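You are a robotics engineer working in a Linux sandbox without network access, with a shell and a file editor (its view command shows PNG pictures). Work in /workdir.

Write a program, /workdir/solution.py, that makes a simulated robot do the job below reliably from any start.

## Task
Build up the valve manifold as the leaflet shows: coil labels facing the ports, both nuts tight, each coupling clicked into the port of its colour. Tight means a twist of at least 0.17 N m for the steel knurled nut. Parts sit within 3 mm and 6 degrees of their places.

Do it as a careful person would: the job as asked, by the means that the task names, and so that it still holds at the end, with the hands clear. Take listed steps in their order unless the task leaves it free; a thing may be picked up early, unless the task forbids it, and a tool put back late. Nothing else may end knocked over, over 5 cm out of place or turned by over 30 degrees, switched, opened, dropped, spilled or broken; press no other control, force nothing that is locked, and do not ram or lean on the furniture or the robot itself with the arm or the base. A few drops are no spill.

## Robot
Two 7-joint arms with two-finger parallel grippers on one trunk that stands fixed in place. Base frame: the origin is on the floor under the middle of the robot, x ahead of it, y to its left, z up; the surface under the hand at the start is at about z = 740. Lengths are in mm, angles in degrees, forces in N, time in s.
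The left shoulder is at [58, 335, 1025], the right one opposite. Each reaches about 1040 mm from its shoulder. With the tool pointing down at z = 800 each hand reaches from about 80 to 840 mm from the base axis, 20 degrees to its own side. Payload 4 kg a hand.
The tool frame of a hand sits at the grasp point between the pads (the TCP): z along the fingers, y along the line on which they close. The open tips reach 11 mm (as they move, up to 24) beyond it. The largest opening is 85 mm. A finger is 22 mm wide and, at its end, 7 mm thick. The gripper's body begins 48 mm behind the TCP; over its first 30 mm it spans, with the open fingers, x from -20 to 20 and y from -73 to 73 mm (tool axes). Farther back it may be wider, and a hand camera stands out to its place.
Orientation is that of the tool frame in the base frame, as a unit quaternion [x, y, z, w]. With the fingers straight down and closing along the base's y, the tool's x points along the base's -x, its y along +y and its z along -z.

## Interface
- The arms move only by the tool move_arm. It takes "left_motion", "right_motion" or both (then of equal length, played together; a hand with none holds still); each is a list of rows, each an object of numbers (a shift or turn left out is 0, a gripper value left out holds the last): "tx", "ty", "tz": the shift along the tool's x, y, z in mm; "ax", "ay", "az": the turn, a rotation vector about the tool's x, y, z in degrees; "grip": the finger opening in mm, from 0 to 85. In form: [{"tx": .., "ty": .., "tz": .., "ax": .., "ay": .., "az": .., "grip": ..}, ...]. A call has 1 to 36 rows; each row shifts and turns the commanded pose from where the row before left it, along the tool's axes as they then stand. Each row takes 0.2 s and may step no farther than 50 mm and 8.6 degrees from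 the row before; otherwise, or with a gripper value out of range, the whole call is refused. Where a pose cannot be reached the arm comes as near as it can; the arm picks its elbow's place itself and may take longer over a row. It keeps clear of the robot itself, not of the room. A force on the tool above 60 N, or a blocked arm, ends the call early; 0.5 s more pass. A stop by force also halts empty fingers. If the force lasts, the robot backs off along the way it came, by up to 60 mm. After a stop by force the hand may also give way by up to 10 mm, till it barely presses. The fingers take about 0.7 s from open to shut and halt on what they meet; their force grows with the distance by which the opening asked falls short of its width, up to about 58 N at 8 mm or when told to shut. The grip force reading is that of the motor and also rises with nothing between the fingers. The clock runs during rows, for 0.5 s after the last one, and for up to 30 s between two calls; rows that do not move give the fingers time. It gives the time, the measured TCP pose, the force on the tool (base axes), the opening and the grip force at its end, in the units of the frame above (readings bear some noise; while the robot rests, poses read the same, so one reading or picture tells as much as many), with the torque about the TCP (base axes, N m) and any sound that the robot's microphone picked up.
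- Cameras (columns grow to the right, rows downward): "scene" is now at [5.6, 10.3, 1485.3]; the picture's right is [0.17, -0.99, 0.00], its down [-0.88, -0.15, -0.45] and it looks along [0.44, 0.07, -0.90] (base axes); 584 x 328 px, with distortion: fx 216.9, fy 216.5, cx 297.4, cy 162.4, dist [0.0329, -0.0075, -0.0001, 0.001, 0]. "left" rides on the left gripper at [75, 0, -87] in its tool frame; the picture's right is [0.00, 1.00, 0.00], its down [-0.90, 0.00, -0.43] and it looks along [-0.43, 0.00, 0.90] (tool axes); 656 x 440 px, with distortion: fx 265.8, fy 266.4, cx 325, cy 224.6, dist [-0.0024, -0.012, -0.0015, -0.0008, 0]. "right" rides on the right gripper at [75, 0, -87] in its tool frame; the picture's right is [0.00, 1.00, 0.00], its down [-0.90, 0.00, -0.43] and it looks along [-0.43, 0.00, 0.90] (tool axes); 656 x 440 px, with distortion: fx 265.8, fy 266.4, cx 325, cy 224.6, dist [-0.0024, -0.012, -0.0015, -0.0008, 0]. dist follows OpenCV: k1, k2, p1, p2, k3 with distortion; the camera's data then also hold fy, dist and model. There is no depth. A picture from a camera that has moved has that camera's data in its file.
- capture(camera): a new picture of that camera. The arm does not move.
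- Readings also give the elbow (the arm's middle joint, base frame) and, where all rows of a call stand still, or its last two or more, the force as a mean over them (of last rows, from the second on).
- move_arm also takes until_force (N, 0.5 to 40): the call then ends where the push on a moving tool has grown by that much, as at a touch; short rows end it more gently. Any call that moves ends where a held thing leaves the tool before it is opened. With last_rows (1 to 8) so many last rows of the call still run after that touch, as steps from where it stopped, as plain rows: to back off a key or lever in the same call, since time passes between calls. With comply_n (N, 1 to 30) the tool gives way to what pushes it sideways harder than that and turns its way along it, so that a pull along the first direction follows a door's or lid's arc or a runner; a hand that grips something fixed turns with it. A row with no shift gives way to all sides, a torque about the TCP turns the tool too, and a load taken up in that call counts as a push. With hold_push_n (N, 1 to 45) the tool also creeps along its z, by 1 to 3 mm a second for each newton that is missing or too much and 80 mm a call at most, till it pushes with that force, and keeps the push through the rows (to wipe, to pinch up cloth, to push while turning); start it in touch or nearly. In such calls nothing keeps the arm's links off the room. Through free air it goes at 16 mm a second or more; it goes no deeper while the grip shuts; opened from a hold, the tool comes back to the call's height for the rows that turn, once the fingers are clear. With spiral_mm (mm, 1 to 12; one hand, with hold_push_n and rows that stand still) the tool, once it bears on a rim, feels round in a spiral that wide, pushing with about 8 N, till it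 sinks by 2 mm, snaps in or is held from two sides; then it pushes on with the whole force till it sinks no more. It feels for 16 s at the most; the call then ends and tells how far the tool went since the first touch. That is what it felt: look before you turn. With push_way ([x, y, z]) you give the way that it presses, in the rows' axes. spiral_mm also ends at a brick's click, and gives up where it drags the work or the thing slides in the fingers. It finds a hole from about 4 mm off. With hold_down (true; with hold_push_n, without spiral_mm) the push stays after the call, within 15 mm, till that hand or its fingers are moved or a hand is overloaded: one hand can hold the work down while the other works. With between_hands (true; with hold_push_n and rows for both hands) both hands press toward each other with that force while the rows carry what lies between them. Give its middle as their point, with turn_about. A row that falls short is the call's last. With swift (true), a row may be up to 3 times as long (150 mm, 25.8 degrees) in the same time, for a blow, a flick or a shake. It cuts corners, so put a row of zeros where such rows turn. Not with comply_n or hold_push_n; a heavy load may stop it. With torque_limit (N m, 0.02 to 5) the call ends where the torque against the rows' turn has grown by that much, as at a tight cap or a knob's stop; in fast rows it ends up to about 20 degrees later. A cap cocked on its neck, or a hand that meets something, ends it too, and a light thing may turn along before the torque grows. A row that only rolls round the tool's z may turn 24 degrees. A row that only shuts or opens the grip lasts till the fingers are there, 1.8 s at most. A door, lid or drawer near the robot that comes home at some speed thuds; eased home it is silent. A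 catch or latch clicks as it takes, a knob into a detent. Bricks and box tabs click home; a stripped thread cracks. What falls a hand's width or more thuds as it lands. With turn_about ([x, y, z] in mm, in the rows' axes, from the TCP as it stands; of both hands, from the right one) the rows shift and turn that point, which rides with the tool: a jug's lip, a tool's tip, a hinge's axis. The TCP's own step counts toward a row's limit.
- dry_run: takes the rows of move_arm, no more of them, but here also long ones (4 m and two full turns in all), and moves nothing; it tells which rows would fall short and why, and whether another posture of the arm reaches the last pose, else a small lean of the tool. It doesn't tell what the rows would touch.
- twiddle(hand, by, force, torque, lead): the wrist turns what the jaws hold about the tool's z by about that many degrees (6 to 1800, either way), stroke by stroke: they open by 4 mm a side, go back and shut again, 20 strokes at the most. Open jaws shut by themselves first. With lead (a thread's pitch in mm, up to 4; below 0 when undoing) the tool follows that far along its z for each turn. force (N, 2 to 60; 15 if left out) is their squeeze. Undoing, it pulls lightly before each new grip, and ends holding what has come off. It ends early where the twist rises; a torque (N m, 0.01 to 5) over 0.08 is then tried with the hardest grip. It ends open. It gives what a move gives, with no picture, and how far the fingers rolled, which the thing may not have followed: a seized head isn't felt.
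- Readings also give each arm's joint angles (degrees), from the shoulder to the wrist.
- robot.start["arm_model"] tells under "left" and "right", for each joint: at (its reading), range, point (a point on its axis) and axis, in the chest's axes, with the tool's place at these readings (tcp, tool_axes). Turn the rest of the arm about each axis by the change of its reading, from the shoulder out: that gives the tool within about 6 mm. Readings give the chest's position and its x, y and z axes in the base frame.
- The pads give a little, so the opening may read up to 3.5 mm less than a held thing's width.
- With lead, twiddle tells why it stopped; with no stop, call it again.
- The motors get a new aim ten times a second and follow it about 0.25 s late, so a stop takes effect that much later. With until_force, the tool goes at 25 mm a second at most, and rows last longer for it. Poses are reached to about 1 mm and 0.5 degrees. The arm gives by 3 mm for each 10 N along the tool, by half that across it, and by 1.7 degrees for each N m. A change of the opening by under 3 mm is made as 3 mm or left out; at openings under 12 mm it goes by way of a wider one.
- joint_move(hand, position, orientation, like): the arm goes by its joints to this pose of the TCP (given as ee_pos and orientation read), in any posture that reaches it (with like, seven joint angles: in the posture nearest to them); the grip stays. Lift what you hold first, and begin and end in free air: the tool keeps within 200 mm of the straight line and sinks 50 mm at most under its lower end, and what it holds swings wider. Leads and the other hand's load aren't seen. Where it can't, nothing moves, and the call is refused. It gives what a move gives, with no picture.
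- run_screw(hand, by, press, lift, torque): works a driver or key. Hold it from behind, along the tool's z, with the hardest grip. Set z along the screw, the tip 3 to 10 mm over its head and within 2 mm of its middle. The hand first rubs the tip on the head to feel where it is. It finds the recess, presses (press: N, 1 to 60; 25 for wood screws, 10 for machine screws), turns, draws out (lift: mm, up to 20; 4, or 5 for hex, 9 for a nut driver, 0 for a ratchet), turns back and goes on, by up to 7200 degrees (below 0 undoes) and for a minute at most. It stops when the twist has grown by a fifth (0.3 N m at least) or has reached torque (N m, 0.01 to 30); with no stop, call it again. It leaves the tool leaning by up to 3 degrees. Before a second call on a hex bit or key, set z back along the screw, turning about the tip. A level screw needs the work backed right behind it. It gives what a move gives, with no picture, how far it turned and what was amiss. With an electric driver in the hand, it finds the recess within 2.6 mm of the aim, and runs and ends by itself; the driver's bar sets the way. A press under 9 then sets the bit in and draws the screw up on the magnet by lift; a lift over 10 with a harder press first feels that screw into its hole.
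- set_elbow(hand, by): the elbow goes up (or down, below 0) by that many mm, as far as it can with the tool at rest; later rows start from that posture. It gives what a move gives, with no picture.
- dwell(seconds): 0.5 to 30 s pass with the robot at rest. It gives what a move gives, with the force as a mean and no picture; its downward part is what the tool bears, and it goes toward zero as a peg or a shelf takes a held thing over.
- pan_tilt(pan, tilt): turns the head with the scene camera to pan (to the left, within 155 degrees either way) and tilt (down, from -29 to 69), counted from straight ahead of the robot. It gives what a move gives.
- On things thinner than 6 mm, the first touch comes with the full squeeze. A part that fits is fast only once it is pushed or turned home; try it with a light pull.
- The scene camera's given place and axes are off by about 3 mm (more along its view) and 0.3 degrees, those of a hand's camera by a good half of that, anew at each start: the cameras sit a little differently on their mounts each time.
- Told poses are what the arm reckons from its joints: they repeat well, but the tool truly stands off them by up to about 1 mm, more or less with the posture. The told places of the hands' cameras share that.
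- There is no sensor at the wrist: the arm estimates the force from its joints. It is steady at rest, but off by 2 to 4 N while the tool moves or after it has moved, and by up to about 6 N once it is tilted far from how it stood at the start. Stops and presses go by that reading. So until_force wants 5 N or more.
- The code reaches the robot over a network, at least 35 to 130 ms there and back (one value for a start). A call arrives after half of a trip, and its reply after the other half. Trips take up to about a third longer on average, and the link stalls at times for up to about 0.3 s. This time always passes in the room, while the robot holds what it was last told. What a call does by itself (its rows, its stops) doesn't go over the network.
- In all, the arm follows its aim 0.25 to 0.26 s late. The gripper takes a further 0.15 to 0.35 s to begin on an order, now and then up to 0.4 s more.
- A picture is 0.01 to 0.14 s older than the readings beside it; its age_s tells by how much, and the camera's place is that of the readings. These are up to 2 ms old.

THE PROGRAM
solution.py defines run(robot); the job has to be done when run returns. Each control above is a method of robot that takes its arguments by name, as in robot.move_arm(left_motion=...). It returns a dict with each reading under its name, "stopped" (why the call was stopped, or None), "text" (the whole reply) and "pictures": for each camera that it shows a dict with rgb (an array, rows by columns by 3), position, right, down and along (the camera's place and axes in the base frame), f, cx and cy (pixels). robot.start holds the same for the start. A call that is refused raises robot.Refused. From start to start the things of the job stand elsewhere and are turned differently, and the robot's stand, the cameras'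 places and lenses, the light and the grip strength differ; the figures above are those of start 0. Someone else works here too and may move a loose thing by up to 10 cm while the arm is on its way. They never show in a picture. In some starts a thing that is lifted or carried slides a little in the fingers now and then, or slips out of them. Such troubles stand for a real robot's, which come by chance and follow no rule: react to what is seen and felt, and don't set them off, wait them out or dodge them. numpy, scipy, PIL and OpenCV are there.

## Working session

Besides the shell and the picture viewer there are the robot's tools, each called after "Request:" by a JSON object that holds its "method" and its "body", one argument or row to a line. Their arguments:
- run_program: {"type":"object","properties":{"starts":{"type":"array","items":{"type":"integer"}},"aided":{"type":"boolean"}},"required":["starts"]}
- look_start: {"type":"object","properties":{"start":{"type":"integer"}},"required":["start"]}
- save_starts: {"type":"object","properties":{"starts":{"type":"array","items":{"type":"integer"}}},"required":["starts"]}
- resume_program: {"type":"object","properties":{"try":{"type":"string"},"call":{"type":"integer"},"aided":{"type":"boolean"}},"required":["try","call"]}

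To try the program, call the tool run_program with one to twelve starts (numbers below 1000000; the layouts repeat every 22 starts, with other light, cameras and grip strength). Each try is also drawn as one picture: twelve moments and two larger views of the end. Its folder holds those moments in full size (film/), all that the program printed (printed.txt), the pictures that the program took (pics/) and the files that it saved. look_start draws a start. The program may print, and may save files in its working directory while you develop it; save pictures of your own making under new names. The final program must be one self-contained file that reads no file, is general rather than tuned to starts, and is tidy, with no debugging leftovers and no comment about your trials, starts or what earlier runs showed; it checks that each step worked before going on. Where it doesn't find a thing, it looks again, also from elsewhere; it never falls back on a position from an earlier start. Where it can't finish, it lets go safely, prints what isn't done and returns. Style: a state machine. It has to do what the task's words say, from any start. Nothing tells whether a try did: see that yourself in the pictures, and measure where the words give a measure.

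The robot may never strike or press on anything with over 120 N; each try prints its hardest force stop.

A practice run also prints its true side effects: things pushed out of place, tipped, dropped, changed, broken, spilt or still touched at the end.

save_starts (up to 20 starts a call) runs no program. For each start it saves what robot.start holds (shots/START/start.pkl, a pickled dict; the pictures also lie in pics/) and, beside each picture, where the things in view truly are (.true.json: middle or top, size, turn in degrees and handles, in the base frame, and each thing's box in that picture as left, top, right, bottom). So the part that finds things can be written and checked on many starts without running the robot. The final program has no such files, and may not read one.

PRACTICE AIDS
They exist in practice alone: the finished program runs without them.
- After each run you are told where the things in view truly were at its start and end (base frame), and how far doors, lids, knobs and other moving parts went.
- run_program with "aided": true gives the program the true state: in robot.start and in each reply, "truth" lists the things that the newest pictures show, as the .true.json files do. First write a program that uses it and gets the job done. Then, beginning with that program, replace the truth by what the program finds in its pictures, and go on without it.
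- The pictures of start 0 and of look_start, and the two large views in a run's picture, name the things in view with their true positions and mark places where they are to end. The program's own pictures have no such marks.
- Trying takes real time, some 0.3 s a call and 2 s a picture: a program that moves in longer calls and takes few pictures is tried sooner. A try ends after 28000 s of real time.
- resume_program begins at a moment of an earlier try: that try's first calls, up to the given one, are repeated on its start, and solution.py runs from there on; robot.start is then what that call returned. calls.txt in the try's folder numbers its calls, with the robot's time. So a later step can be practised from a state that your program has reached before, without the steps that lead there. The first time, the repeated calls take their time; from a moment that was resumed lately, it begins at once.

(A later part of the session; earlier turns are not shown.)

```bash
cd /workdir && cat src/00_head.py src/10_geometry.py src/20_gripper.py src/30_parts.py
```

```text
"""Builds up the valve manifold: plungers, core tubes, coils, clamp bar, nuts, couplings."""
from copy import copy
from dataclasses import dataclass
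from functools import cached_property, lru_cache
from itertools import permutations, product

import cv2
import numpy as np
from numpy.linalg import norm
from scipy.spatial import ConvexHull
from scipy.spatial.transform import Rotation

# ---------------------------------------------------------------- geometry
# Poses are 4 x 4 matrices; lengths are in mm, angles in degrees.

X, Y, Z = np.eye(3)


def shift(x=0.0, y=0.0, z=0.0):
    pose = np.eye(4)
    pose[:3, 3] = x, y, z
    return pose


def turn(rotvec):
    pose = np.eye(4)
    pose[:3, :3] = cv2.Rodrigues(np.radians(np.asarray(rotvec, float)))[0]
    return pose


def twist(step):
    """The pose of a shift (first three numbers) and a rotation vector (last three)."""
    return shift(*step[:3]) @ turn(step[3:])


def rotvec(pose):
    return Rotation.from_matrix(pose[:3, :3]).as_rotvec(degrees=True)


def inverse(pose):
    back = np.eye(4)
    back[:3, :3] = pose[:3, :3].T
    back[:3, 3] = -pose[:3, 3] @ pose[:3, :3]
    return back


def apply(pose, points):
    return np.asarray(points) @ pose[:3, :3].T + pose[:3, 3]


def unit(vectors):
    return vectors / (norm(vectors, axis=-1, keepdims=True) + 1e-12)


def angle(a, b):
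    return np.degrees(np.arccos(np.clip(unit(a) @ unit(b), -1, 1)))


def heading(vector):
    return np.degrees(np.arctan2(vector[1], vector[0]))


def wrap(degrees):
    return (degrees + 180) % 360 - 180


def gap(a, b):
    """The distance and the angle between two poses."""
    return norm(a[:3, 3] - b[:3, 3]), norm(rotvec(inverse(a) @ b))


def grid(*axes):
    return np.stack(np.meshgrid(*axes, indexing="ij"), -1).reshape(-1, len(axes)).astype(float)


def between(a, b, spacing):
    """Evenly spread points strictly between a and b."""
    count = max(1, int(round(norm(np.subtract(b, a)) / spacing)))
    return np.add(a, np.outer((np.arange(count) + 0.5) / count, np.subtract(b, a)))


class Shape:
    """A rigid thing: convex pieces for collision and occlusion, and the lines that a camera sees of it."""

    def __init__(self, spacing=2.0):
        self.spacing = spacing
        self.corners = []                     # per piece
        self.planes = np.zeros((0, 4))        # outward, piece after piece
        self.first_plane = []
        self.skin = np.zeros((0, 3))          # points along the edges of the pieces
        self.lines = np.zeros((0, 4, 3))      # point, tangent and the normals of the two faces that meet there
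        self.barrels = np.zeros((0, 4))       # point on an axis along z, radius

    def prism(self, low, high):
        """Adds the convex piece between two polygons with matching corners."""
        low, high = np.asarray(low, float), np.asarray(high, float)
        self.corners.append(np.vstack([low, high]))
        self.first_plane.append(len(self.planes))
        self.planes = np.vstack([self.planes, np.unique(ConvexHull(self.corners[-1]).equations.round(5), axis=0)])
        sides = [*zip(low, high), *zip(low, np.roll(low, 1, 0)), *zip(high, np.roll(high, 1, 0))]
        self.skin = np.vstack([self.skin, low, high] + [between(a, b, 2 * self.spacing) for a, b in sides
                                                        if norm(a - b) > 2 * self.spacing])
        self.middle = (self.skin.min(0) + self.skin.max(0)) / 2
        self.extent = self.skin.max(0) - self.middle
        self.reach = norm(self.skin - self.middle, axis=1).max()
        return self

    def block(self, xs, ys, zs):
        ring = [(xs[0], ys[0]), (xs[1], ys[0]), (xs[1], ys[1]), (xs[0], ys[1])]
        return self.prism(*[[(x, y, z) for x, y in ring] for z in zs])

    def outline(self, radius, at, half):
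        """Points and outward normals round a rectangle with rounded corners; half is its straight part."""
        count = 4 * max(2, int(round(np.pi * radius / 2 / self.spacing)))
        turns = (np.arange(count) + 0.5) * 2 * np.pi / count
        normals = np.stack([np.cos(turns), np.sin(turns), 0 * turns], 1)
        points = radius * normals + np.sign(normals) * (*half, 0)
        for out, along in ((X, Y), (-X, Y), (Y, X), (-Y, X)):
            length = along[:2] @ half
            if length:
                side = between(-length * along, length * along, self.spacing) + out * (abs(out[:2] @ half) + radius)
                points, normals = np.vstack([points, side]), np.vstack([normals, np.tile(out, (len(side), 1))])
        return points + (*at, 0), normals

    def add_lines(self, points, tangents, one_face, other_face):
        self.lines = np.vstack([self.lines, np.stack(np.broadcast_arrays(points, tangents, one_face, other_face), 1)])

    def circle(self, radius, z, at=(0, 0), facing=1):
        """Adds a hole's rim or a printed ring on a face that looks up (1) or down (-1)."""
        points, normals = self.outline(radius, at, (0, 0))
        self.add_lines(points + z * Z, np.cross(Z, normals), facing * Z, facing * Z)
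        return self

    def post(self, radius, zs, at=(0, 0), half=(0, 0), bevel=0.0, rims=(-1, 1)):
        """Adds a cylinder along z or, with half, a box with rounded upright edges."""
        turns = (np.arange(12) + 0.5) * np.pi / 6
        ways = np.stack([np.cos(turns), np.sin(turns), 0 * turns], 1)
        ring = radius * ways + np.sign(ways) * (*half, 0) + (*at, 0)
        self.prism(ring + zs[0] * Z, ring + zs[1] * Z)
        points, normals = self.outline(radius - bevel, at, half)
        for facing in rims:
            self.add_lines(points + (zs[facing > 0] - facing * bevel) * Z, np.cross(Z, normals), facing * Z, normals)
        for axis in np.unique(grid([-1, 1], [-1, 1]) * half + at, axis=0):
            along = between((*axis, zs[0] + 2 * bevel), (*axis, zs[1] - 2 * bevel), self.spacing)
            self.barrels = np.vstack([self.barrels, np.c_[along, np.full(len(along), radius)]])
        return self

    def distance(self, points):
        """How far the points lie outside the shape (a little less near its corners)."""
        heights = points @ self.planes[:, :3].T + self.planes[:, 3]
        return np.maximum.reduceat(heights, self.first_plane, axis=1).min(1)

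    def hides(self, points, eye, grow):
        """Which points the shape, grown by so many mm, hides from the eye."""
        start = self.planes[:, :3] @ eye + self.planes[:, 3] - grow
        rate = (points - eye) @ self.planes[:, :3].T + 1e-9
        hit = -start / rate
        enter = np.maximum.reduceat(np.where(rate < 0, hit, 0), self.first_plane, axis=1)
        leave = np.minimum.reduceat(np.where(rate > 0, hit, 1), self.first_plane, axis=1)
        return (enter < leave).any(1)

    def contour(self, eye):
        """The points and tangents of the lines seen from the eye."""
        points, tangents, one_face, other_face = self.lines.transpose(1, 0, 2)
        front = np.maximum(((eye - points) * one_face).sum(1), ((eye - points) * other_face).sum(1)) > 0
        axis, radius = self.barrels[:, :3], self.barrels[:, 3:]
        toward = (eye - axis) * (1, 1, 0)
        near = radius / (norm(toward, axis=1, keepdims=True) + 1e-9)
        side = np.cross(Z, unit(toward)) * radius * np.sqrt(np.maximum(0, 1 - near ** 2))
        middle, outside = axis + unit(toward) * radius * near, near[:, 0] < 1
        points = np.vstack([points[front], (middle + side)[outside], (middle - side)[outside]])
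        tangents = np.vstack([tangents[front], np.tile(Z, (2 * outside.sum(), 1))])
        shown = ~self.hides(points, eye, -0.5)
        return points[shown], tangents[shown]


class Body:
    """A shape at a pose."""

    def __init__(self, shape, pose):
        self.shape, self.pose = shape, pose

    @property
    def middle(self):
        return apply(self.pose, self.shape.middle)

    @property
    def lowest(self):
        return (self.shape.skin @ self.pose[2, :3]).min() + self.pose[2, 3]

    def distance(self, points):
        return self.shape.distance(apply(inverse(self.pose), points))

    def hides(self, points, eye, grow=1.0):
        rays, off = points - eye, self.middle - eye
        close = (rays @ off) ** 2 > (off @ off - (self.shape.reach + grow) ** 2) * np.einsum("ij,ij->i", rays, rays)
        if close.any():
            back = inverse(self.pose)
            close[close] = self.shape.hides(apply(back, points[close]), apply(back, eye), grow)
        return close

    def overlaps(self, other):
        return min(self.clearance([other], 0), other.distance(self.middle[None])[0]) < -2.5

    def clearance(self, others, enough=15.0):
        """The distance to the nearest of the other bodies, up to enough."""
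        least = enough
        for other in others:
            if norm(other.middle - self.middle) < self.shape.reach + other.shape.reach + least:
                for a, b in ((self, other), (other, self)):
                    points = apply(inverse(b.pose) @ a.pose, a.shape.skin)
                    points = points[(np.abs(points - b.shape.middle) < b.shape.extent + least).all(1)]
                    if len(points):
                        least = min(least, b.shape.distance(points).min())
        return least


# ---------------------------------------------------------------- the gripper

DOWN = turn(180 * Y)                                                  # fingers straight down
MOUNT = shift(75, 0, -87.3) @ turn(-25.5 * Y) @ turn(90 * Z)          # a hand's camera, as drawn
PAD_HALF_WIDTH = 11.0
OPEN = 85.0


def tip_reach(opening):
    """How far the finger tips stand beyond the TCP; their links swing them forward as they shut."""
    return 10.6 + np.sqrt(57.5 ** 2 - (opening / 2 - 5.5) ** 2) - 44.0


@lru_cache(maxsize=None)
def gripper_shape(opening):
    tip, inner = tip_reach(opening), opening / 2
    shape = Shape(spacing=2.5)
    for side in (-1, 1):
        for width, profile in (
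                (PAD_HALF_WIDTH, [(inner, tip), (inner + 7, tip), (inner + 7, tip - 37), (inner, tip - 37)]),
                (10, [(inner + 7, tip - 6), (inner + 11.5, tip - 6), (inner + 14, tip - 37), (inner + 7, tip - 37)]),
                (20, [(inner, tip - 36), (inner + 14, tip - 35), (inner + 31, tip - 42), (67, tip - 85), (67, -96),
                      (4, -96)])):
            shape.prism(*[[(x, side * y, z) for y, z in profile] for x in (-width, width)])
    shape.spacing = 5.0
    shape.block((-20, 20), (-30, 30), (-96, -48)).post(41, (-310, -92), rims=())
    shape.block((-54, -30), (-19, 19), (-120, -77)).block((58, 104), (-16, 16), (-125, -77))
    return shape.block((38, 93), (-50, 50), (-160, -130))


@lru_cache(maxsize=None)
def finger_shape(opening):
    """The part of the gripper that hides things from its own camera."""
    shape = Shape(spacing=5.0)
    for corners in gripper_shape(opening).corners[:7]:
        shape.prism(*np.split(corners, 2))
    return shape


def pad_shape(opening):
    """The two pads, with the edges that the hand's camera sees."""
    tip, inner = tip_reach(opening), opening / 2
    shape = Shape()
    for side in (-1, 1):
        shape.block((-PAD_HALF_WIDTH, PAD_HALF_WIDTH), (side * inner, side * (inner + 6.5)), (tip - 37.4, tip - 2.5))
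        for edge in (((-11, 0, -7), (-11, 0, -36)), ((11, 6.5, -5), (11, 6.5, -36)), ((-5, 0, 0), (5, 0, 0)),
                     ((-11, 0.8, -37.3), (-11, 2.6, -37.3)), ((11, 2, -37.4), (11, 5.5, -37.4)),
                     ((10.2, 1, -2.5), (10.2, 5.5, -2.5))):
            a, b = np.add(edge, (0, inner, tip)) * (1, side, 1)
            shape.add_lines(np.linspace(a, b, 6), unit(b - a), X, X)
    return shape


# ---------------------------------------------------------------- the things on the bench
# A part's frame has its origin in the middle of its foot and z up, as the part is fitted.
# The manifold's frame has its origin on top of the block, in the middle seat, and x from the ports to the seats.

BLOCK_HEIGHT = 30.0
STATIONS = (54.0, 0.0, -54.0)       # y of the seats and ports
PORT_X = -44.0
STUDS = (98.0, -98.0)
PORT_COLOURS = ("green", "red", "blue")
ROUND = tuple(range(0, 360, 15))
UPRIGHT = 0 * Y


@dataclass(eq=False)
class Kind:
    name: str
    shape: Shape
    colour: str
    count: int
    spins: tuple                    # turns about z that leave it the same
    tumbles: tuple = (UPRIGHT,)     # rotation vectors of the ways it can rest, the usual one first
    widths: tuple = ()              # (axis, width) across which it can be gripped
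    grip_height: float = 0.0
    grip_offsets: tuple = (0,)      # along x
    skews: tuple = ()               # sideways leans of the hand with which it can still be fetched from afar
    finger_floor: float = 0.0       # the fingers stay above this height of the upright part
    lead_in: float = 0.0            # how far above its place it first meets the assembly
    marks: tuple = ()               # (colour, points) that tell which way round it is

    @cached_property
    def rests(self):
        """Its poses at rest on the plane z = 0, over the origin."""
        poses = [turn(tumble) @ shift(z=-self.shape.middle[2]) for tumble in self.tumbles]
        return [shift(z=-apply(pose, self.shape.skin)[:, 2].min()) @ pose for pose in poses]

    def period(self, pose):
        """The least turn about the vertical that leaves it the same in this pose."""
        return 360 // len(self.spins) if abs(pose[2, 2]) > 0.9 else 360


def block_shape():
    shape = Shape(2.5).post(3, (-BLOCK_HEIGHT, 0), at=(-22, 0), half=(43, 112), rims=(1,))
    for y in STATIONS:
        shape.circle(11.85, 0, (PORT_X, y)).circle(6.6, 0, (PORT_X, y)).circle(12.4, 0, (0, y))
    return shape.block((-53, 9), (-141, 141), (-BLOCK_HEIGHT, -25)).block((-29, -15), (-135, 135), (-25, -20))


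def coil_shape():
    shape = Shape().post(4.4, (0, 36), half=(11.6, 13.6), bevel=0.3).circle(7.75, 36).circle(7.75, 0, facing=-1)
    return shape.post(1, (8, 28), at=(0, 19), half=(9, 2)).block((-8, 8), (22, 31), (15, 21))


def bar_shape():
    shape = Shape(2.5).post(5, (0, 12), half=(105, 8), bevel=0.3)
    for x in STATIONS:
        shape.circle(8.6, 12, (x, 0))
    for x in STUDS:
        shape.circle(4.1, 12, (x, 0))
    return shape


def leaflet_shape():
    """The leaflet on its stand, from the middle of its lower edge; it leans back along x."""
    shape = Shape(6.0).prism(*[[(0, y, 0), (148, y, 264), (195, y, 0)] for y in (-210, 210)])
    slope = unit(np.array([148, 0, 262]))
    for inset in (0, 8):            # the sheet's edge and the printed frame
        corners = [2 * Z + (150 + up * (150 - inset)) * slope + side * (210 - inset) * Y
                   for up, side in ((-1, -1), (-1, 1), (1, 1), (1, -1))]
        for a, b in zip(corners, np.roll(corners, 1, 0)):
            shape.add_lines(between(a, b, 6.0), unit(b - a), Z - 2 * X, Z - 2 * X)
    return shape


def nut_shape():
    return Shape().post(7, (0, 5.5), rims=(-1,)).post(11.7, (5.5, 17), bevel=0.3).circle(3, 17).circle(3, 0, facing=-1)


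def coupling_shape():
    shape = Shape(1.5).post(4, (0, 12), bevel=0.4, rims=(-1,)).post(8, (12, 33.3), bevel=0.3)
    return shape.post(2.6, (33.3, 39), rims=()).post(3.2, (39, 45), bevel=0.4, rims=(1,))


BLOCK = block_shape()
STUD = Shape(2.5).post(5.4, (0, 34.5)).post(3, (34.5, 58), bevel=0.3, rims=(1,))
LEAFLET = leaflet_shape()
HOLDER_POCKETS = grid((-48, 0, 48), (-22, 22), (5,))

HOLDER = Kind("parts holder", Shape(3.0).post(6, (0, 18), half=(66, 34), bevel=0.3), "slate", 1, (0, 180))
PLUNGER = Kind("plunger", Shape().post(4, (0, 2.5), rims=(-1,)).post(4.9, (2.5, 36), bevel=0.4), "steel", 3, ROUND,
               tumbles=(UPRIGHT, 90 * Y), widths=((Y, 10), (Z, 36)), grip_height=20, finger_floor=16, lead_in=14,
               marks=(("black", grid([0], (-1.5, 0, 1.5), [1])),))
TUBE = Kind("core tube", Shape().post(10.9, (0, 5), bevel=0.3).post(7.3, (5, 50), bevel=0.6, rims=(1,)), "brass", 3, ROUND,
            tumbles=(UPRIGHT, 94.6 * Y, 180 * Y), widths=((Y, 14.7),), grip_height=31, finger_floor=23, lead_in=27)
COIL = Kind("coil", coil_shape(), "black", 3, (0,),
            tumbles=(UPRIGHT, 90 * X, 90 * Y), widths=((X, 32), (Z, 36)), grip_height=18, finger_floor=22, lead_in=45,
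            skews=(8, 15, 22), marks=(("brass", grid((-6, 0, 6), (25, 28), [18])),))
BAR = Kind("clamp bar", bar_shape(), "red", 1, (0, 180), tumbles=(UPRIGHT, 90 * X), widths=((Y, 26),),
           grip_height=6, grip_offsets=(0, -20, 20, -40, 40), skews=(6, 12), finger_floor=2, lead_in=22)
NUT = Kind("nut", nut_shape(), "steel", 2, ROUND,
           tumbles=(UPRIGHT, 180 * Y, 90 * Y), widths=((Y, 23.2),), grip_height=10, finger_floor=2.5, lead_in=4)
COUPLINGS = [Kind(f"{colour} coupling", coupling_shape(), colour, 1, ROUND,
                  tumbles=(90 * Y,), widths=((Y, 16), (Z, 45)), grip_height=20, finger_floor=13, lead_in=6.5)
             for colour in PORT_COLOURS]
KINDS = (HOLDER, BAR, COIL, TUBE, *COUPLINGS, NUT, PLUNGER)         # the plainest to see first


class Thing(Body):
    def __init__(self, kind, pose):
        super().__init__(kind.shape, pose)
        self.kind = kind
        self.match = 0.0            # how well it agreed with the pictures
```

```bash
cd /workdir && cat src/40_vision.py src/45_bench.py
```

```text
# ---------------------------------------------------------------- pictures and model fitting

EDGE_WAYS = 8
COLOURS = {     # least and most of: hue, saturation and brightness with the bench as white, and mm to the next edge
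    "red": ((-20, 0.35, 0.15, 0), (15, 1, 9, 999)),
    "green": ((100, 0.25, 0.15, 0), (165, 1, 9, 999)),
    "blue": ((200, 0.38, 0.15, 0), (245, 1, 9, 999)),
    "brass": ((28, 0.35, 0.15, 0), (58, 1, 9, 999)),
    "slate": ((195, 0.1, 0.2, 0), (245, 0.38, 9, 999)),
    "black": ((-60, 0, 0, 0), (300, 0.4, 0.48, 999)),
    "steel": ((-60, 0, 0, 0), (300, 0.2, 9, 7))}


def rows_and_columns(pixels):
    return np.intp(pixels.imag + 0.5), np.intp(pixels.real + 0.5)


class View:
    """A picture of a hand's camera, with the pose of the hand that took it."""

    def __init__(self, picture, camera, tool, opening):
        self.camera, self.tool, self.rgb = camera, tool, np.ascontiguousarray(picture["rgb"], np.uint8)
        self.focal = np.array([picture["f"], picture.get("fy", picture["f"])])
        self.centre = complex(picture["cx"], picture["cy"])
        self.lens = np.asarray(picture.get("dist", np.zeros(5)), float)
        self.fingers = [Body(finger_shape(round(opening)), tool)]

    @property
    def pose(self):
        return self.tool @ self.camera.pose

    @property
    def eye(self):
        return self.pose[:3, 3]

    @cached_property
    def smooth(self):
        return cv2.GaussianBlur(self.rgb.astype(np.float32), (0, 0), 0.8)

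    @cached_property
    def grey(self):
        """The colour of the bench in this picture."""
        samples = self.smooth[::4, ::4].reshape(-1, 3)
        brightness = samples.mean(1)
        plain = (brightness > 0.35 * np.percentile(brightness, 80)) & (np.ptp(samples, axis=1) < 0.3 * brightness)
        return np.median(samples[plain] if plain.any() else samples, 0) + 1

    @cached_property
    def edge_distances(self):
        """For each direction of edges, how far each pixel is from one, in quarter pixels."""
        dx, dy = cv2.Sobel(self.smooth, cv2.CV_32F, 1, 0), cv2.Sobel(self.smooth, cv2.CV_32F, 0, 1)
        xx, yy, xy = (np.einsum("ijk,ijk->ij", a, b) for a, b in ((dx, dx), (dy, dy), (dx, dy)))
        strength = np.sqrt(xx + yy)
        strength *= 20 / max(np.median(strength[::3, ::3]), 5)
        way = np.arctan2(*(cv2.GaussianBlur(part, (0, 0), 0.7) for part in (2 * xy, xx - yy))) / 2
        edges = cv2.Canny(np.int16(strength * np.cos(way)), np.int16(strength * np.sin(way)), 40, 80, L2gradient=True) > 0
        blanks = (~edges | (np.abs(np.cos(way - k * np.pi / EDGE_WAYS)) < 0.92) for k in range(EDGE_WAYS))
        return np.uint8([np.minimum(255, 4 * cv2.distanceTransform(np.uint8(blank), cv2.DIST_L2, 3)) for blank in blanks])

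    def project(self, points):
        """The pixels of points, as complex numbers: column + row * j."""
        back = inverse(self.pose)
        x, y, depth = back[:3, :3] @ points.reshape(-1, 3).T + back[:3, 3:]
        depth = np.maximum(depth, 0.5 * np.hypot(x, y))
        x, y = x / depth, y / depth
        k1, k2, p1, p2, k3 = self.lens
        r2 = x * x + y * y
        bend = 1 + r2 * (k1 + r2 * (k2 + r2 * k3)) + 2 * p1 * y + 2 * p2 * x
        pixels = (x * bend + p2 * r2) * self.focal[0] + (y * bend + p1 * r2) * (1j * self.focal[1]) + self.centre
        return pixels.reshape(points.shape[:-1])

    def scale(self, point):
        """Pixels per mm at the point."""
        return self.focal[0] / max(50, apply(inverse(self.pose), point)[2])

    def within(self, pixels, border=4):
        row, column = np.divide(self.rgb.shape[:2], 2)
        return (np.abs(pixels.real - column) < column - border) & (np.abs(pixels.imag - row) < row - border)

    def unhidden(self, points, others):
        """Which points are in the picture, and behind neither the fingers nor the other bodies."""
        seen, eye = self.within(self.project(points)), self.eye
        for body in (*self.fingers, *others):
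            if seen.any():
                seen[seen] = ~body.hides(points[seen], eye)
        return seen

    def colours(self, points):
        """For each colour, at which points the picture has it."""
        rows, columns = rows_and_columns(self.project(points))
        hue, saturation, brightness = cv2.cvtColor(self.smooth[None, rows, columns] / self.grey, cv2.COLOR_RGB2HSV)[0].T
        to_edge = self.edge_distances.min(0)[rows, columns] / 4 * norm(points - self.eye, axis=1) / self.focal[0]
        looks = np.stack([(hue + 60) % 360 - 60, saturation, brightness, to_edge])
        return np.array([((looks >= np.c_[list(least)]) & (looks <= np.c_[list(most)])).all(0) for least, most in COLOURS.values()])

    def contour(self, body, others):
        """The body's visible lines: points in its own frame, their pixels and the normals there."""
        local, tangents = body.shape.contour(apply(inverse(body.pose), self.eye))
        seen = self.unhidden(apply(body.pose, local), [other for other in others if other is not body])
        local, tangents = local[seen], tangents[seen]
        pixels = self.project(apply(body.pose, local))
        along = self.project(apply(body.pose, local + 0.2 * tangents)) - pixels
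        return local, pixels, 1j * np.exp(1j * np.angle(along))

    def edge_hits(self, body, others, shifts, slack):
        """For each shift of the body, how many points of its contour lie on edges, and how many are in view."""
        local, _, normals = self.contour(body, others)
        stride = 1 + len(local) // 80 if len(shifts) > 1 else 1
        pixels = self.project(apply(body.pose, local[::stride]) + shifts[:, None])
        ways = np.intp(np.round(np.angle(normals[::stride]) * EDGE_WAYS / np.pi)) % EDGE_WAYS
        seen = self.within(pixels)
        miss = self.edge_distances[(ways, *rows_and_columns(pixels * seen))] / (4 * np.hypot(2, slack * self.scale(body.middle)))
        weights = 1 / np.sqrt(np.bincount(ways)[ways] + 3)          # long straight sides don't outvote the ends
        weights *= len(local) / (weights.sum() + 1e-9)
        return (seen * np.maximum(0, 1 - miss * miss)) @ weights, seen @ weights

    def nearest_edges(self, pixels, normals, reach):
        """For each contour point, the offset of the edge that goes best with it, and a weight."""
        offsets = np.arange(-reach - 1, reach + 1.1, 0.5)
        spots = pixels[:, None] + normals[:, None] * np.add.outer((-1.5j, 0, 1.5j), offsets).ravel()
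        values = cv2.remap(self.smooth, np.float32(spots.real), np.float32(spots.imag), cv2.INTER_LINEAR,
                           borderMode=cv2.BORDER_REPLICATE).reshape(len(pixels), 3, len(offsets), 3).mean(1)
        strength, offsets = norm(values[:, 2:] - values[:, :-2], axis=2), offsets[2:-2]
        before, here, after = strength[:, :-2], strength[:, 1:-1], strength[:, 2:]
        merit = (here >= before) * (here > after) * np.sqrt(here) * np.exp(-(offsets / reach) ** 2)
        pick = np.arange(len(pixels)), merit.argmax(1)
        bend = np.minimum(before[pick] - 2 * here[pick] + after[pick], -1e-6)
        found = offsets[pick[1]] + np.clip(0.25 * (before[pick] - after[pick]) / bend, -0.25, 0.25)
        return found, (merit[pick] > 0) * here[pick] ** 2 / (here[pick] ** 2 + 5.0 ** 2)


def best_views(views, point, others, count=6):
    """The nearest views that have the point in plain sight."""
    clear = [view for view in views if view.within(view.project(point), 15) and view.unhidden(point[None], others)[0]]
    return sorted(clear, key=lambda view: norm(view.eye - point))[:count]


def support(body, views, others, shifts=np.zeros((1, 3)), slack=0.5):
    """For each shift of the body, the share of its contour that lies within about slack mm of an edge."""
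    hits, seen = np.sum([np.zeros((2, len(shifts)))] + [view.edge_hits(body, others, shifts, slack) for view in views], 0)
    return hits / (seen + 10)


def colour_shares(points, views, others):
    """For each colour and point, the share of the views that show it there, the near ones counting most."""
    votes, voters = np.zeros((len(COLOURS), len(points))), np.zeros(len(points))
    for view in views:
        seen = view.unhidden(points, others)
        if seen.any():
            weight = (300 / norm(points[seen] - view.eye, axis=1)) ** 2
            votes[:, seen] += weight * view.colours(points[seen])
            voters[seen] += weight
    return dict(zip(COLOURS, votes / (voters + 0.1)))


class Play:
    """The freedom of some bodies to move as one: likely shifts and turns along the axes of a frame."""

    def __init__(self, bodies, frame, spread):
        self.bodies, self.frame = bodies, frame
        self.ways = np.diag(spread)[np.nonzero(spread)]
        self.poses = [inverse(frame) @ body.pose for body in bodies]

    def take_up(self, amounts):
        moved = self.frame @ twist(amounts @ self.ways)
        for body, pose in zip(self.bodies, self.poses):
            body.pose = moved @ pose


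def adjust(plays, sightings, others, reaches):
    """Takes up the plays till, for each sighting (view, body), the body's contour lies on the picture's edges."""
    ends = np.cumsum([len(play.ways) for play in plays])
    amounts = np.zeros(ends[-1])

    def motion(amounts):
        for play, share in zip(plays, np.split(amounts, ends)):
            play.take_up(share)
        return np.concatenate([((view.project(apply(body.pose, local)) - pixels) / normals).real
                               for view, body, local, pixels, normals in contours])

    for reach in reaches:
        contours = [(view, body, *view.contour(body, others)) for view, body in sightings]
        contours = [contour for contour in contours if len(contour[-1])]
        if not contours:
            return
        wanted, trust = np.hstack([view.nearest_edges(pixels, normals, reach) for view, _, _, pixels, normals in contours])
        rates = np.stack([motion(amounts + 0.01 * way) / 0.01 for way in np.eye(len(amounts))], 1)
        step = np.zeros(len(amounts))
        for scale in np.geomspace(reach, 0.4 + reach / 5, 6):
            weighted = rates.T * trust / (1 + ((wanted - rates @ step) / scale) ** 2) ** 2
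            step = np.linalg.solve(weighted @ rates + np.eye(len(step)), weighted @ wanted - amounts)
        amounts += step
        motion(amounts)


# ---------------------------------------------------------------- what is on the bench

CELL = 3.0                          # of the grids on which things are sought
PROBE_HEIGHT = 6.0                  # each part is solid at this height, however it lies
WORK_AREA = (290, -680), (900, 400)
FAIR_MATCH, GOOD_MATCH = 0.42, 0.52  # shares of a thing's contour that lie on edges


def calibrate(camera, views, opening):
    """Sets the camera's place on its hand from where it sees the pads."""
    pads, views = Body(pad_shape(opening), np.eye(4)), [copy(view) for view in views]
    for view in views:
        view.tool, view.fingers = np.eye(4), []
    shifts = grid(*[np.arange(-9, 9.1, 1.5)] * 3)
    camera.pose = shift(*-shifts[support(pads, views, (), shifts, slack=1).argmax()]) @ camera.pose
    adjust([Play([camera], camera.pose, (3, 3, 3, 0, 0, 0.05))], list(product(views, [pads])), (), (3, 2, 2))
    return support(pads, views, ())[0]


def patches(cells, mask):
    """The cells of each connected patch of the mask."""
    count, labels = cv2.connectedComponents(np.uint8(mask))
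    cells, labels = cells[mask], labels[mask]
    return [cells[labels == label] for label in range(1, count)]


def footprint(body):
    """A filter that averages over the cells well inside a body that rests at the origin."""
    span = np.arange(-(body.shape.reach // CELL), body.shape.reach // CELL + 1) * CELL
    inside = body.distance(grid(span, span, [PROBE_HEIGHT + 0.5])) < -0.9
    return inside.reshape(len(span), -1) / inside.sum()


class Bench:
    """What is known of the bench, the manifold and the parts."""

    def __init__(self):
        self.height, self.wall = 740.0, 490.0
        self.manifold, self.ports = [], {}
        self.leaflet = []
        self.area = WORK_AREA
        self.things = []

    def obstacles(self, but=None):
        return [body for body in self.manifold + self.leaflet + self.things if body is not but]

    def missing(self):
        return [kind for kind in KINDS for _ in range(kind.count - sum(thing.kind is kind for thing in self.things))]

    def has_room_for(self, thing):
        in_pocket = thing.kind is PLUNGER and abs(thing.lowest - self.height - HOLDER_POCKETS[0, 2]) < 1
        return not any(thing.overlaps(body) for body in self.obstacles() if not (in_pocket and body.shape is HOLDER.shape))

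    def colour_maps(self, views, area, height):
        """A grid over the area at that height, and for each colour the share of views that show it in each cell."""
        xs, ys = (np.arange(low, high, CELL) for low, high in zip(*area))
        cells = grid(xs, ys, [self.height + height])
        shares = colour_shares(cells, views, self.obstacles())
        return cells.reshape(len(xs), -1, 3), {colour: share.reshape(len(xs), -1) for colour, share in shares.items()}

    def find_manifold(self, views):
        """Looks for the three coloured rings in a row."""
        cells, shares = self.colour_maps(views, WORK_AREA, BLOCK_HEIGHT)
        spots = [[(patch.mean(0), colour) for patch in patches(cells, cv2.blur(shares[colour], (7, 7)) > 0.3)]
                 for colour in PORT_COLOURS]
        found = []
        for trio in product(*spots):
            for row in permutations(trio):
                (left, middle, right), colours = zip(*row)
                if abs(norm(left - right) - 2 * STATIONS[0]) < 12 and norm(left + right - 2 * middle) < 16:
                    block = Body(BLOCK, shift(*middle) @ turn((heading(left - right) - 90) * Z) @ shift(-PORT_X))
                    near = best_views(views, middle, (), 8)
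                    adjust([Play([block], block.pose, (4, 4, 4, 0, 0, 3))], list(product(near, [block])), (), (5, 3, 2))
                    found.append((support(block, near, ())[0], block, colours))
        score, block, colours = max(found, key=lambda entry: entry[0], default=(0, None, None))
        if score > 0.55:
            self.manifold = [block] + [Body(STUD, block.pose @ shift(y=y)) for y in STUDS]
            self.ports = dict(zip(colours, STATIONS))
            self.height, self.wall = block.pose[2, 3] - BLOCK_HEIGHT, block.pose[1, 3] + 700
            self.area = block.pose[:2, 3] + (-380, -520), block.pose[:2, 3] + (260, 540)

    def find_leaflet(self, views):
        """It stands behind the manifold."""
        middle = self.manifold[0].pose @ shift(215, 0, -BLOCK_HEIGHT)
        near = sorted(views, key=lambda view: norm((view.eye - middle[:3, 3]) * (1, 0.5, 1)))[:10]
        shifts, found = grid(np.arange(-100, 101, 3), np.arange(-160, 161, 5), [0]), []
        for spin in np.arange(-21, 21.1, 1.5):
            leaflet = Body(LEAFLET, middle @ turn(spin * Z))
            scores = support(leaflet, near, (), shifts, slack=3)
            found.append((scores.max(), Body(LEAFLET, shift(*shifts[scores.argmax()]) @ leaflet.pose)))
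        score, leaflet = max(found, key=lambda entry: entry[0])
        self.leaflet = [leaflet] * bool(score > FAIR_MATCH)
        return score

    def guesses(self, kind, rest, views, cells, share):
        """Likely poses of things that rest in this way, the best first: the colour is right and the outline meets edges."""
        period, spots = kind.period(rest), []
        tiles = cells[..., 0] // 36 * 1000 + cells[..., 1] // 36
        for spin in np.linspace(0, period, max(1, period // (3 if kind.shape.reach > 60 else 15)), endpoint=False):
            stance = turn(spin * Z) @ rest
            covered = cv2.filter2D(share, -1, footprint(Thing(kind, stance))) > (0.7 if kind.colour == "steel" else 0.45)
            spots += [(stance, cells[covered & (tiles == tile)] - PROBE_HEIGHT * Z) for tile in np.unique(tiles[covered])]
        if kind is PLUNGER and rest is kind.rests[0]:
            spots += [(rest, pocket[None]) for holder in self.things if holder.kind is HOLDER
                      for pocket in apply(holder.pose, HOLDER_POCKETS)]
        near = lru_cache(None)(lambda *place: best_views(views, np.array(place), (), 4))
        found = []
        for stance, places in spots:
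            middle = np.round(places.mean(0) / 12) * 12
            scores = support(Thing(kind, shift(*middle) @ stance), near(*middle), (), places - middle, slack=2.5)
            found.append((scores.max(), Thing(kind, shift(*places[scores.argmax()]) @ stance)))
        return [thing for score, thing in sorted(found, key=lambda entry: -entry[0]) if score > 0.3]

    def settle(self, thing, views):
        """Fits the place and heading of a thing at rest to the views, and notes how well it matches them.

        The arms' reckonings differ a little, so it is fitted for each camera by itself, the nearer one last."""
        others, near, matches = self.obstacles(but=thing), best_views(views, thing.middle, ()), []
        for camera in reversed(dict.fromkeys(view.camera for view in near)):
            own = [view for view in near if view.camera is camera]
            play = Play([thing], shift(*thing.middle), (3, 3, 0, 0, 0, 8 * (thing.kind.period(thing.pose) > 20)))
            adjust([play], list(product(own, [thing])), others, (4, 3, 2))
            matches += [support(thing, own, others)[0]] * len(own)
        thing.match = np.mean(matches or 0)
        for colour, points in thing.kind.marks:
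            thing.match += 0.2 * colour_shares(apply(thing.pose, points), near, others)[colour].mean()

    def candidates(self, kind, views, cells, share):
        """Things of a kind that the views seem to show, the best match first."""
        wanted, found = self.missing().count(kind), []
        for rest in kind.rests:
            guesses = self.guesses(kind, rest, views, cells, share)
            for _ in range(wanted + 3):
                if not guesses or sum(thing.match > GOOD_MATCH for thing in found) >= wanted:
                    break
                rivals = [thing for thing in guesses if norm(thing.middle - guesses[0].middle) < 20][:8]
                for thing in rivals:
                    self.settle(thing, views)
                best = max(rivals, key=lambda thing: thing.match)
                found += [best] * self.has_room_for(best)
                guesses = [thing for thing in guesses[1:] if not thing.overlaps(best)]
            if sum(thing.match > GOOD_MATCH for thing in found) >= wanted:
                break
        return sorted(found, key=lambda thing: -thing.match)

    def seek(self, views, area):
        """Adds the missing things that the views show, and returns the places that are worth a closer look."""
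        cells, shares = self.colour_maps(views, area, PROBE_HEIGHT)
        doubts = []
        for kind in dict.fromkeys(self.missing()):
            if kind.colour == "steel":
                cells, shares = self.colour_maps(views, area, PROBE_HEIGHT)
            for thing in self.candidates(kind, views, cells, shares[kind.colour]):
                if kind in self.missing() and self.has_room_for(thing):
                    (self.things if thing.match > FAIR_MATCH else doubts).append(thing)
        return doubts
```

```bash
cd /workdir && cat src/50_arm.py src/55_travel.py
```

```text
# ---------------------------------------------------------------- the arms

ROW_KEYS = ("tx", "ty", "tz", "ax", "ay", "az")
ROW_TURN = 8.2
MOST_ROWS = 36
MOST_STRAIN = 4.5


class Hitch(Exception):
    """A step did not go as planned."""


def lean_and_spin(pose):
    """A tool's orientation as a spin about the vertical followed by a lean (a level rotation vector)."""
    lean = unit(np.cross(-Z, pose[:3, 2])) * angle(-Z, pose[:3, 2])
    return lean, heading((turn(-lean) @ pose @ DOWN)[:3, 0])


def tool_pose(position, lean, spin):
    return shift(*position) @ turn(lean) @ turn(spin * Z) @ DOWN


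def straight(start, goal, step):
    """Poses along the straight way from start to goal, each at most one row from the last."""
    move, rotation = goal[:3, 3] - start[:3, 3], rotvec(inverse(start) @ goal)
    count = int(max(1, np.ceil(norm(move) / step), np.ceil(norm(rotation) / ROW_TURN)))
    return [shift(*move * k / count) @ start @ turn(rotation * k / count) for k in range(1, count + 1)]


class Kinematics:
    """Foresees an arm's postures. With all joints at zero it stands straight up; they twist and bend by turns."""

    SWIVELS = np.radians([0, -12, 12, -25, 25, -40, 40])[:, None]

    def __init__(self, model, chest):
        self.chest = chest
        self.at, self.limits, self.points, self.axes = (np.array(model[key], float)
                                                        for key in ("at", "range", "point", "axis"))
        self.tool = shift(*model["tcp"])
        self.tool[:3, :3] = Rotation.from_matrix(np.transpose(model["tool_axes"])).as_matrix()
        self.shoulder = apply(chest, self.points[1])
        self.upper, self.fore, self.hand = norm(np.diff([*self.points[[1, 3, 5]], model["tcp"]], axis=0), axis=1)
        self.upright, rates, _ = self.forward(np.zeros(7))
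        self.signs = np.sign(rates[3:].sum(0))
        self.lane = [-np.inf, np.inf]         # the range of y that elbow, wrist and tool keep to

    def forward(self, joints):
        """The tool's pose, its rates of change with the joints, and the places of elbow, wrist and tool."""
        frame, points, axes = self.chest, [], []
        for point, axis, change in zip(self.points, self.axes, joints - self.at):
            points.append(apply(frame, point))
            axes.append(frame[:3, :3] @ axis)
            link = turn(axis * change)
            link[:3, 3] = point - link[:3, :3] @ point
            frame = frame @ link
        tool = frame @ self.tool
        rates = np.vstack([np.radians(np.cross(axes, tool[:3, 3] - points)).T, np.transpose(axes)])
        return tool, rates, np.array([points[3], points[5], tool[:3, 3]])

    def stray(self, points):
        """How far the points lie outside the arm's lane."""
        return np.maximum(self.lane[0] - points[..., 1], points[..., 1] - self.lane[1])

    def follow(self, joints, poses):
        """The joints after these poses, each reached with the least joint motion; None if the arm would bind."""
        tool, rates, places = self.forward(joints)
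        leeway = np.maximum(0, self.stray(places) + 3)
        margin = np.array([4, 4, 4, 10, 4, 3, 4])
        low, high = np.minimum(self.limits[:, 0] + margin, joints - 1), np.maximum(self.limits[:, 1] - margin, joints + 1)
        for pose in poses:
            before = joints
            for _ in range(3):
                error = np.r_[pose[:3, 3] - tool[:3, 3], rotvec(pose @ inverse(tool))]
                if norm(error) < 0.5:
                    break
                joints = joints + rates.T @ np.linalg.solve(rates @ rates.T + 1e-4 * np.eye(6), error)
                tool, rates, places = self.forward(joints)
            if (joints < low).any() or (joints > high).any() or np.abs(joints - before).max() > 22:
                return None
            if places[0, 2] < self.shoulder[2] or (self.stray(places) > leeway).any():
                return None
        return joints

    def strain(self, joints):
        """How awkward postures are: near a joint's end, stretched, with a straight wrist or a swung elbow."""
        spare = np.minimum(joints - self.limits[:, 0], self.limits[:, 1] - joints)
        bends = np.abs(joints[..., 1::2])
        return ((np.maximum(0, (22, 20, 22, 12, 22, 14, 20) - spare) ** 2).sum(-1) / 40
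                + (np.maximum(0, (12, 32, 30) - bends) ** 2).sum(-1) / 70 + (joints[..., 2] / 75) ** 2)

    def wrist(self, pose):
        """Where the wrist is, from the shoulder."""
        return pose[:3, 3] - self.hand * pose[:3, 2] - self.shoulder

    def posture(self, pose):
        """The strain and the joints of the easiest posture with the elbow up; the strain is inf out of reach."""
        wrist = self.wrist(pose)
        span, out = norm(wrist), unit(wrist)
        astray = self.stray(np.array([pose[:3, 3], self.shoulder + wrist])).max() > -12
        if astray or not 260 < span < self.upper + self.fore - 5:
            return np.inf, None
        along = (self.upper ** 2 + span ** 2 - self.fore ** 2) / (2 * span)
        up = unit(Z - out * out[2])
        bulge = up * np.cos(self.SWIVELS) + np.cross(out, up) * np.sin(self.SWIVELS)
        elbow = along * out + np.sqrt(self.upper ** 2 - along ** 2) * bulge
        hinge = np.cross(bulge, out)
        upper, fore = (np.stack([np.cross(hinge, z), hinge, z], -1) for z in (unit(elbow), unit(wrist - elbow)))
        hand = fore.transpose(0, 2, 1) @ pose[:3, :3] @ self.upright[:3, :3].T
        joints = np.c_[twist_bend_twist(upper), [angle(elbow[0], wrist - elbow[0])] * len(elbow), twist_bend_twist(hand)]
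        flipped = joints * (1, 1, 1, 1, 1, -1, 1) + (0, 0, 0, 0, 180, 0, 180)
        joints = wrap(np.vstack([joints, flipped]) * self.signs)
        strain = self.strain(joints) + np.tile(np.maximum(0, self.stray(self.shoulder + elbow) + 30), 2) ** 2 / 60
        return strain.min(), joints[strain.argmin()]


def twist_bend_twist(frames):
    return np.degrees([np.arctan2(frames[:, 1, 2], frames[:, 0, 2]), np.arccos(np.clip(frames[:, 2, 2], -1, 1)),
                       np.arctan2(frames[:, 2, 1], -frames[:, 2, 0])]).T


class Link:
    """The robot, and its newest readings."""

    def __init__(self, robot):
        self.robot, self.readings = robot, dict(robot.start)

    def call(self, control, **arguments):
        try:
            reply = getattr(self.robot, control)(**arguments)
        except self.robot.Refused as refusal:
            raise Hitch(f"{control} was refused: {refusal}") from None
        self.readings.update(reply)
        return reply


class Arm:
    def __init__(self, link, name):
        self.link, self.name = link, name
        chest = shift(*link.readings["chest position"])
        chest[:3, :3] = np.transpose(link.readings["chest axes"])
        self.kinematics = Kinematics(link.readings["arm_model"][name], chest)
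        self.side = np.sign(self.kinematics.shoulder[1])
        self.camera = Body(None, MOUNT)        # in the tool's frame
        self.aim = self.pose                   # where the rows given so far have sent the tool

    def reading(self, what):
        return np.array(self.link.readings[f"{self.name}_{what}"], float)

    @property
    def pose(self):
        pose = shift(*self.reading("ee_pos"))
        pose[:3, :3] = Rotation.from_quat(self.reading("orientation")).as_matrix()
        return pose

    @property
    def joints(self):
        return self.reading("joint angles")

    @property
    def opening(self):
        return float(np.clip(self.reading("opening"), 0, OPEN + 1))

    def play(self, rows, **options):
        return self.link.call("move_arm", **{f"{self.name}_motion": rows}, **options)

    def follow(self, poses, grip=None, **options):
        """Sends the tool through the poses; returns why it was stopped, or None."""
        rows = []
        for pose in poses:
            step, self.aim = inverse(self.aim) @ pose, pose
            rows.append(dict(zip(ROW_KEYS, np.r_[step[:3, 3], rotvec(step)].round(4).tolist())))
        if grip is not None:
            rows[0]["grip"] = float(grip)
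        for first in range(0, len(rows), MOST_ROWS):
            stopped = self.play(rows[first:first + MOST_ROWS], **options)["stopped"]
            if stopped:
                self.aim = self.pose
                return stopped
        return None

    def glide(self, poses, **options):
        """Moves through free air and comes to rest. The joints stick a little, so a small miss is only half believed."""
        stopped = self.follow(poses + poses[-1:], **options)
        if stopped:
            raise Hitch(f"the {self.name} hand was stopped: {stopped}")
        miss = inverse(self.aim) @ self.pose
        miss = np.r_[miss[:3, 3], rotvec(miss)]
        self.aim = self.aim @ twist(miss * (0.5 if norm(miss) < 2 else 1))

    def move(self, goal, step=25.0, **options):
        self.glide(straight(self.aim, goal, step), **options)

    def swing(self, goal, joints):
        """Goes by the joints, into the given posture."""
        reply = self.link.call("joint_move", hand=self.name, position=goal[:3, 3].tolist(), like=joints.tolist(),
                               orientation=Rotation.from_matrix(goal[:3, :3]).as_quat().tolist())
        self.aim = self.pose
        if reply["stopped"]:
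            raise Hitch(f"the {self.name} hand was stopped: {reply['stopped']}")

    def grip(self, opening):
        self.play([{"grip": float(np.clip(opening, 0, OPEN))}])

    def look(self):
        picture = self.link.call("capture", camera=self.name)["pictures"][self.name]
        return View(picture, self.camera, self.pose, self.opening)


# ---------------------------------------------------------------- getting about

class Pilot:
    """Takes a hand from place to place, clear of what is on the bench, while the other one waits aside."""

    HEADROOM = 20.0

    def __init__(self, arms, bench):
        self.arms, self.bench = arms, bench
        self.mark_lanes()

    def mark_lanes(self):
        """Keeps each arm off the other's berth, and the left one off the wall."""
        for arm in self.arms:
            arm.kinematics.lane = [-340, self.bench.wall - 90] if arm.side > 0 else [-850, 140]

    def berth(self, arm):
        """Where the hand waits."""
        place = (420, 350) if arm.side > 0 else (380, -590)
        return tool_pose((*place, self.bench.height + 270), 0 * Z, 150 * arm.side)

    def park(self, arm):
        if gap(arm.pose, self.berth(arm))[0] > 20:
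            self.cross(arm, self.berth(arm))

    def travel(self, arm, goal, load=None, grip=None):
        """Brings the tool to the goal; load is what it holds, as a body in the tool's frame."""
        for other in self.arms:
            if other is not arm:
                self.park(other)
        self.cross(arm, goal, load, grip)
        if max(gap(arm.pose, goal)) > 2.5:
            arm.move(goal)
        if max(gap(arm.pose, goal)) > 4:
            raise Hitch(f"the {arm.name} hand falls short of its goal")

    def is_clear(self, arm, poses, load=None, margin=HEADROOM):
        carried = [Body(gripper_shape(OPEN if arm.opening > 55 else 55), np.eye(4)), Body(gripper_shape(10), np.eye(4))]
        obstacles = self.bench.obstacles()
        for pose, body in product(poses, carried + [load] * bool(load)):
            moved = Body(body.shape, pose @ body.pose)
            if moved.lowest < self.bench.height + margin or moved.clearance(obstacles, margin) < margin:
                return False
        return True

    def cross(self, arm, goal, load=None, grip=None):
        strain, posture = arm.kinematics.posture(goal)
        if posture is None:
            raise Hitch(f"the {arm.name} hand can't reach its goal")
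        for route in self.routes(arm, goal, load):
            joints = arm.kinematics.follow(arm.joints, route)
            if joints is not None and arm.kinematics.strain(joints) < strain + 1:
                return arm.glide(route, grip=grip)
        return self.change_posture(arm, goal, posture, load, grip)

    def routes(self, arm, goal, load):
        """Ways up, across and down, no higher than need be: the hand spinning the short way, then the long way."""
        (lean, spin), (end_lean, end_spin) = lean_and_spin(arm.aim), lean_and_spin(goal)
        start, across = arm.aim[:3, 3] * (1, 1, 0), (goal[:3, 3] - arm.aim[:3, 3]) * (1, 1, 0)
        short = wrap(end_spin - spin)
        for swing in (short, short - 360 * np.sign(short)):
            count = int(max(norm(across) / (35 if load else 45), (abs(swing) + norm(end_lean - lean)) / ROW_TURN)) + 1
            for height in max(arm.aim[2, 3], goal[2, 3]) + np.arange(0, 140, 20):
                level = [tool_pose(start + k * across + height * Z, lean + k * (end_lean - lean), spin + k * swing)
                         for k in np.linspace(0, 1, count + 1)]
                if self.is_clear(arm, level[1:-1], load):
                    yield straight(arm.aim, level[0], 30) + level[1:] + level[-1:] + straight(level[-1], goal, 30)
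                    break

    def climb(self, arm, joints, pose):
        """The way up from a pose, drawing a stretched arm in, and the joints at its top."""
        way = [pose]
        while pose[2, 3] < self.bench.height + 230:
            wrist = arm.kinematics.wrist(pose)
            pose = shift(*20 * Z - unit(wrist * (1, 1, 0)) * 10 * (norm(wrist) > 680)) @ pose
            higher = arm.kinematics.follow(joints, [pose])
            if higher is None:
                break
            joints = higher
            way.append(pose)
        return way, joints

    def change_posture(self, arm, goal, posture, load, grip):
        """Goes up, swings by the joints (past a pose near the shoulder if need be) and comes down."""
        up, first = self.climb(arm, arm.joints, arm.aim)
        down, last = self.climb(arm, posture, goal)
        near = tool_pose((440, 220 * arm.side, self.bench.height + 270), 0 * Z, 160 * arm.side)
        arm.glide(up, grip=grip)
        sweep, _, places = map(np.array, zip(*map(arm.kinematics.forward, np.linspace(first, last, 25))))
        sag, stray = sweep[[0, -1], 2, 3].min() - sweep[:, 2, 3].min(), arm.kinematics.stray(places).max(1)
        if sag > 40 or stray.max() > max(0, stray[0] + 3) or not self.is_clear(arm, sweep, load):
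            arm.swing(near, arm.kinematics.posture(near)[1])
        arm.swing(down[-1], last)
        arm.glide(down[::-1])

    def vantage(self, arm, point, distance):
        """The least leaning pose from which the arm's camera sees the point past its fingers, or None."""
        bearing = heading(point - arm.kinematics.shoulder)
        for lean in (0, 15, 30, 45):
            facing = tool_pose(point, apply(turn(bearing * Z), -lean * Y), bearing + 30 * arm.side)
            pose = facing @ shift(*-MOUNT[:3, 3] - distance * unit(Z - 0.27 * X))
            if arm.kinematics.posture(pose)[0] < 1.5 and self.is_clear(arm, [pose]):
                return pose
        return None

    def look_over(self, points, distance=255.0):
        """Pictures of the points, each taken by the arm on its side."""
        views = []
        for arm in self.arms:
            poses = [self.vantage(arm, point, distance) for point in points if (point[1] > 0) == (arm.side > 0)]
            poses = [pose for pose in poses if pose is not None]
            while poses:
                self.travel(arm, poses.pop(np.argmin([gap(arm.aim, pose)[0] for pose in poses])), grip=OPEN)
                views.append(arm.look())
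        return views
```

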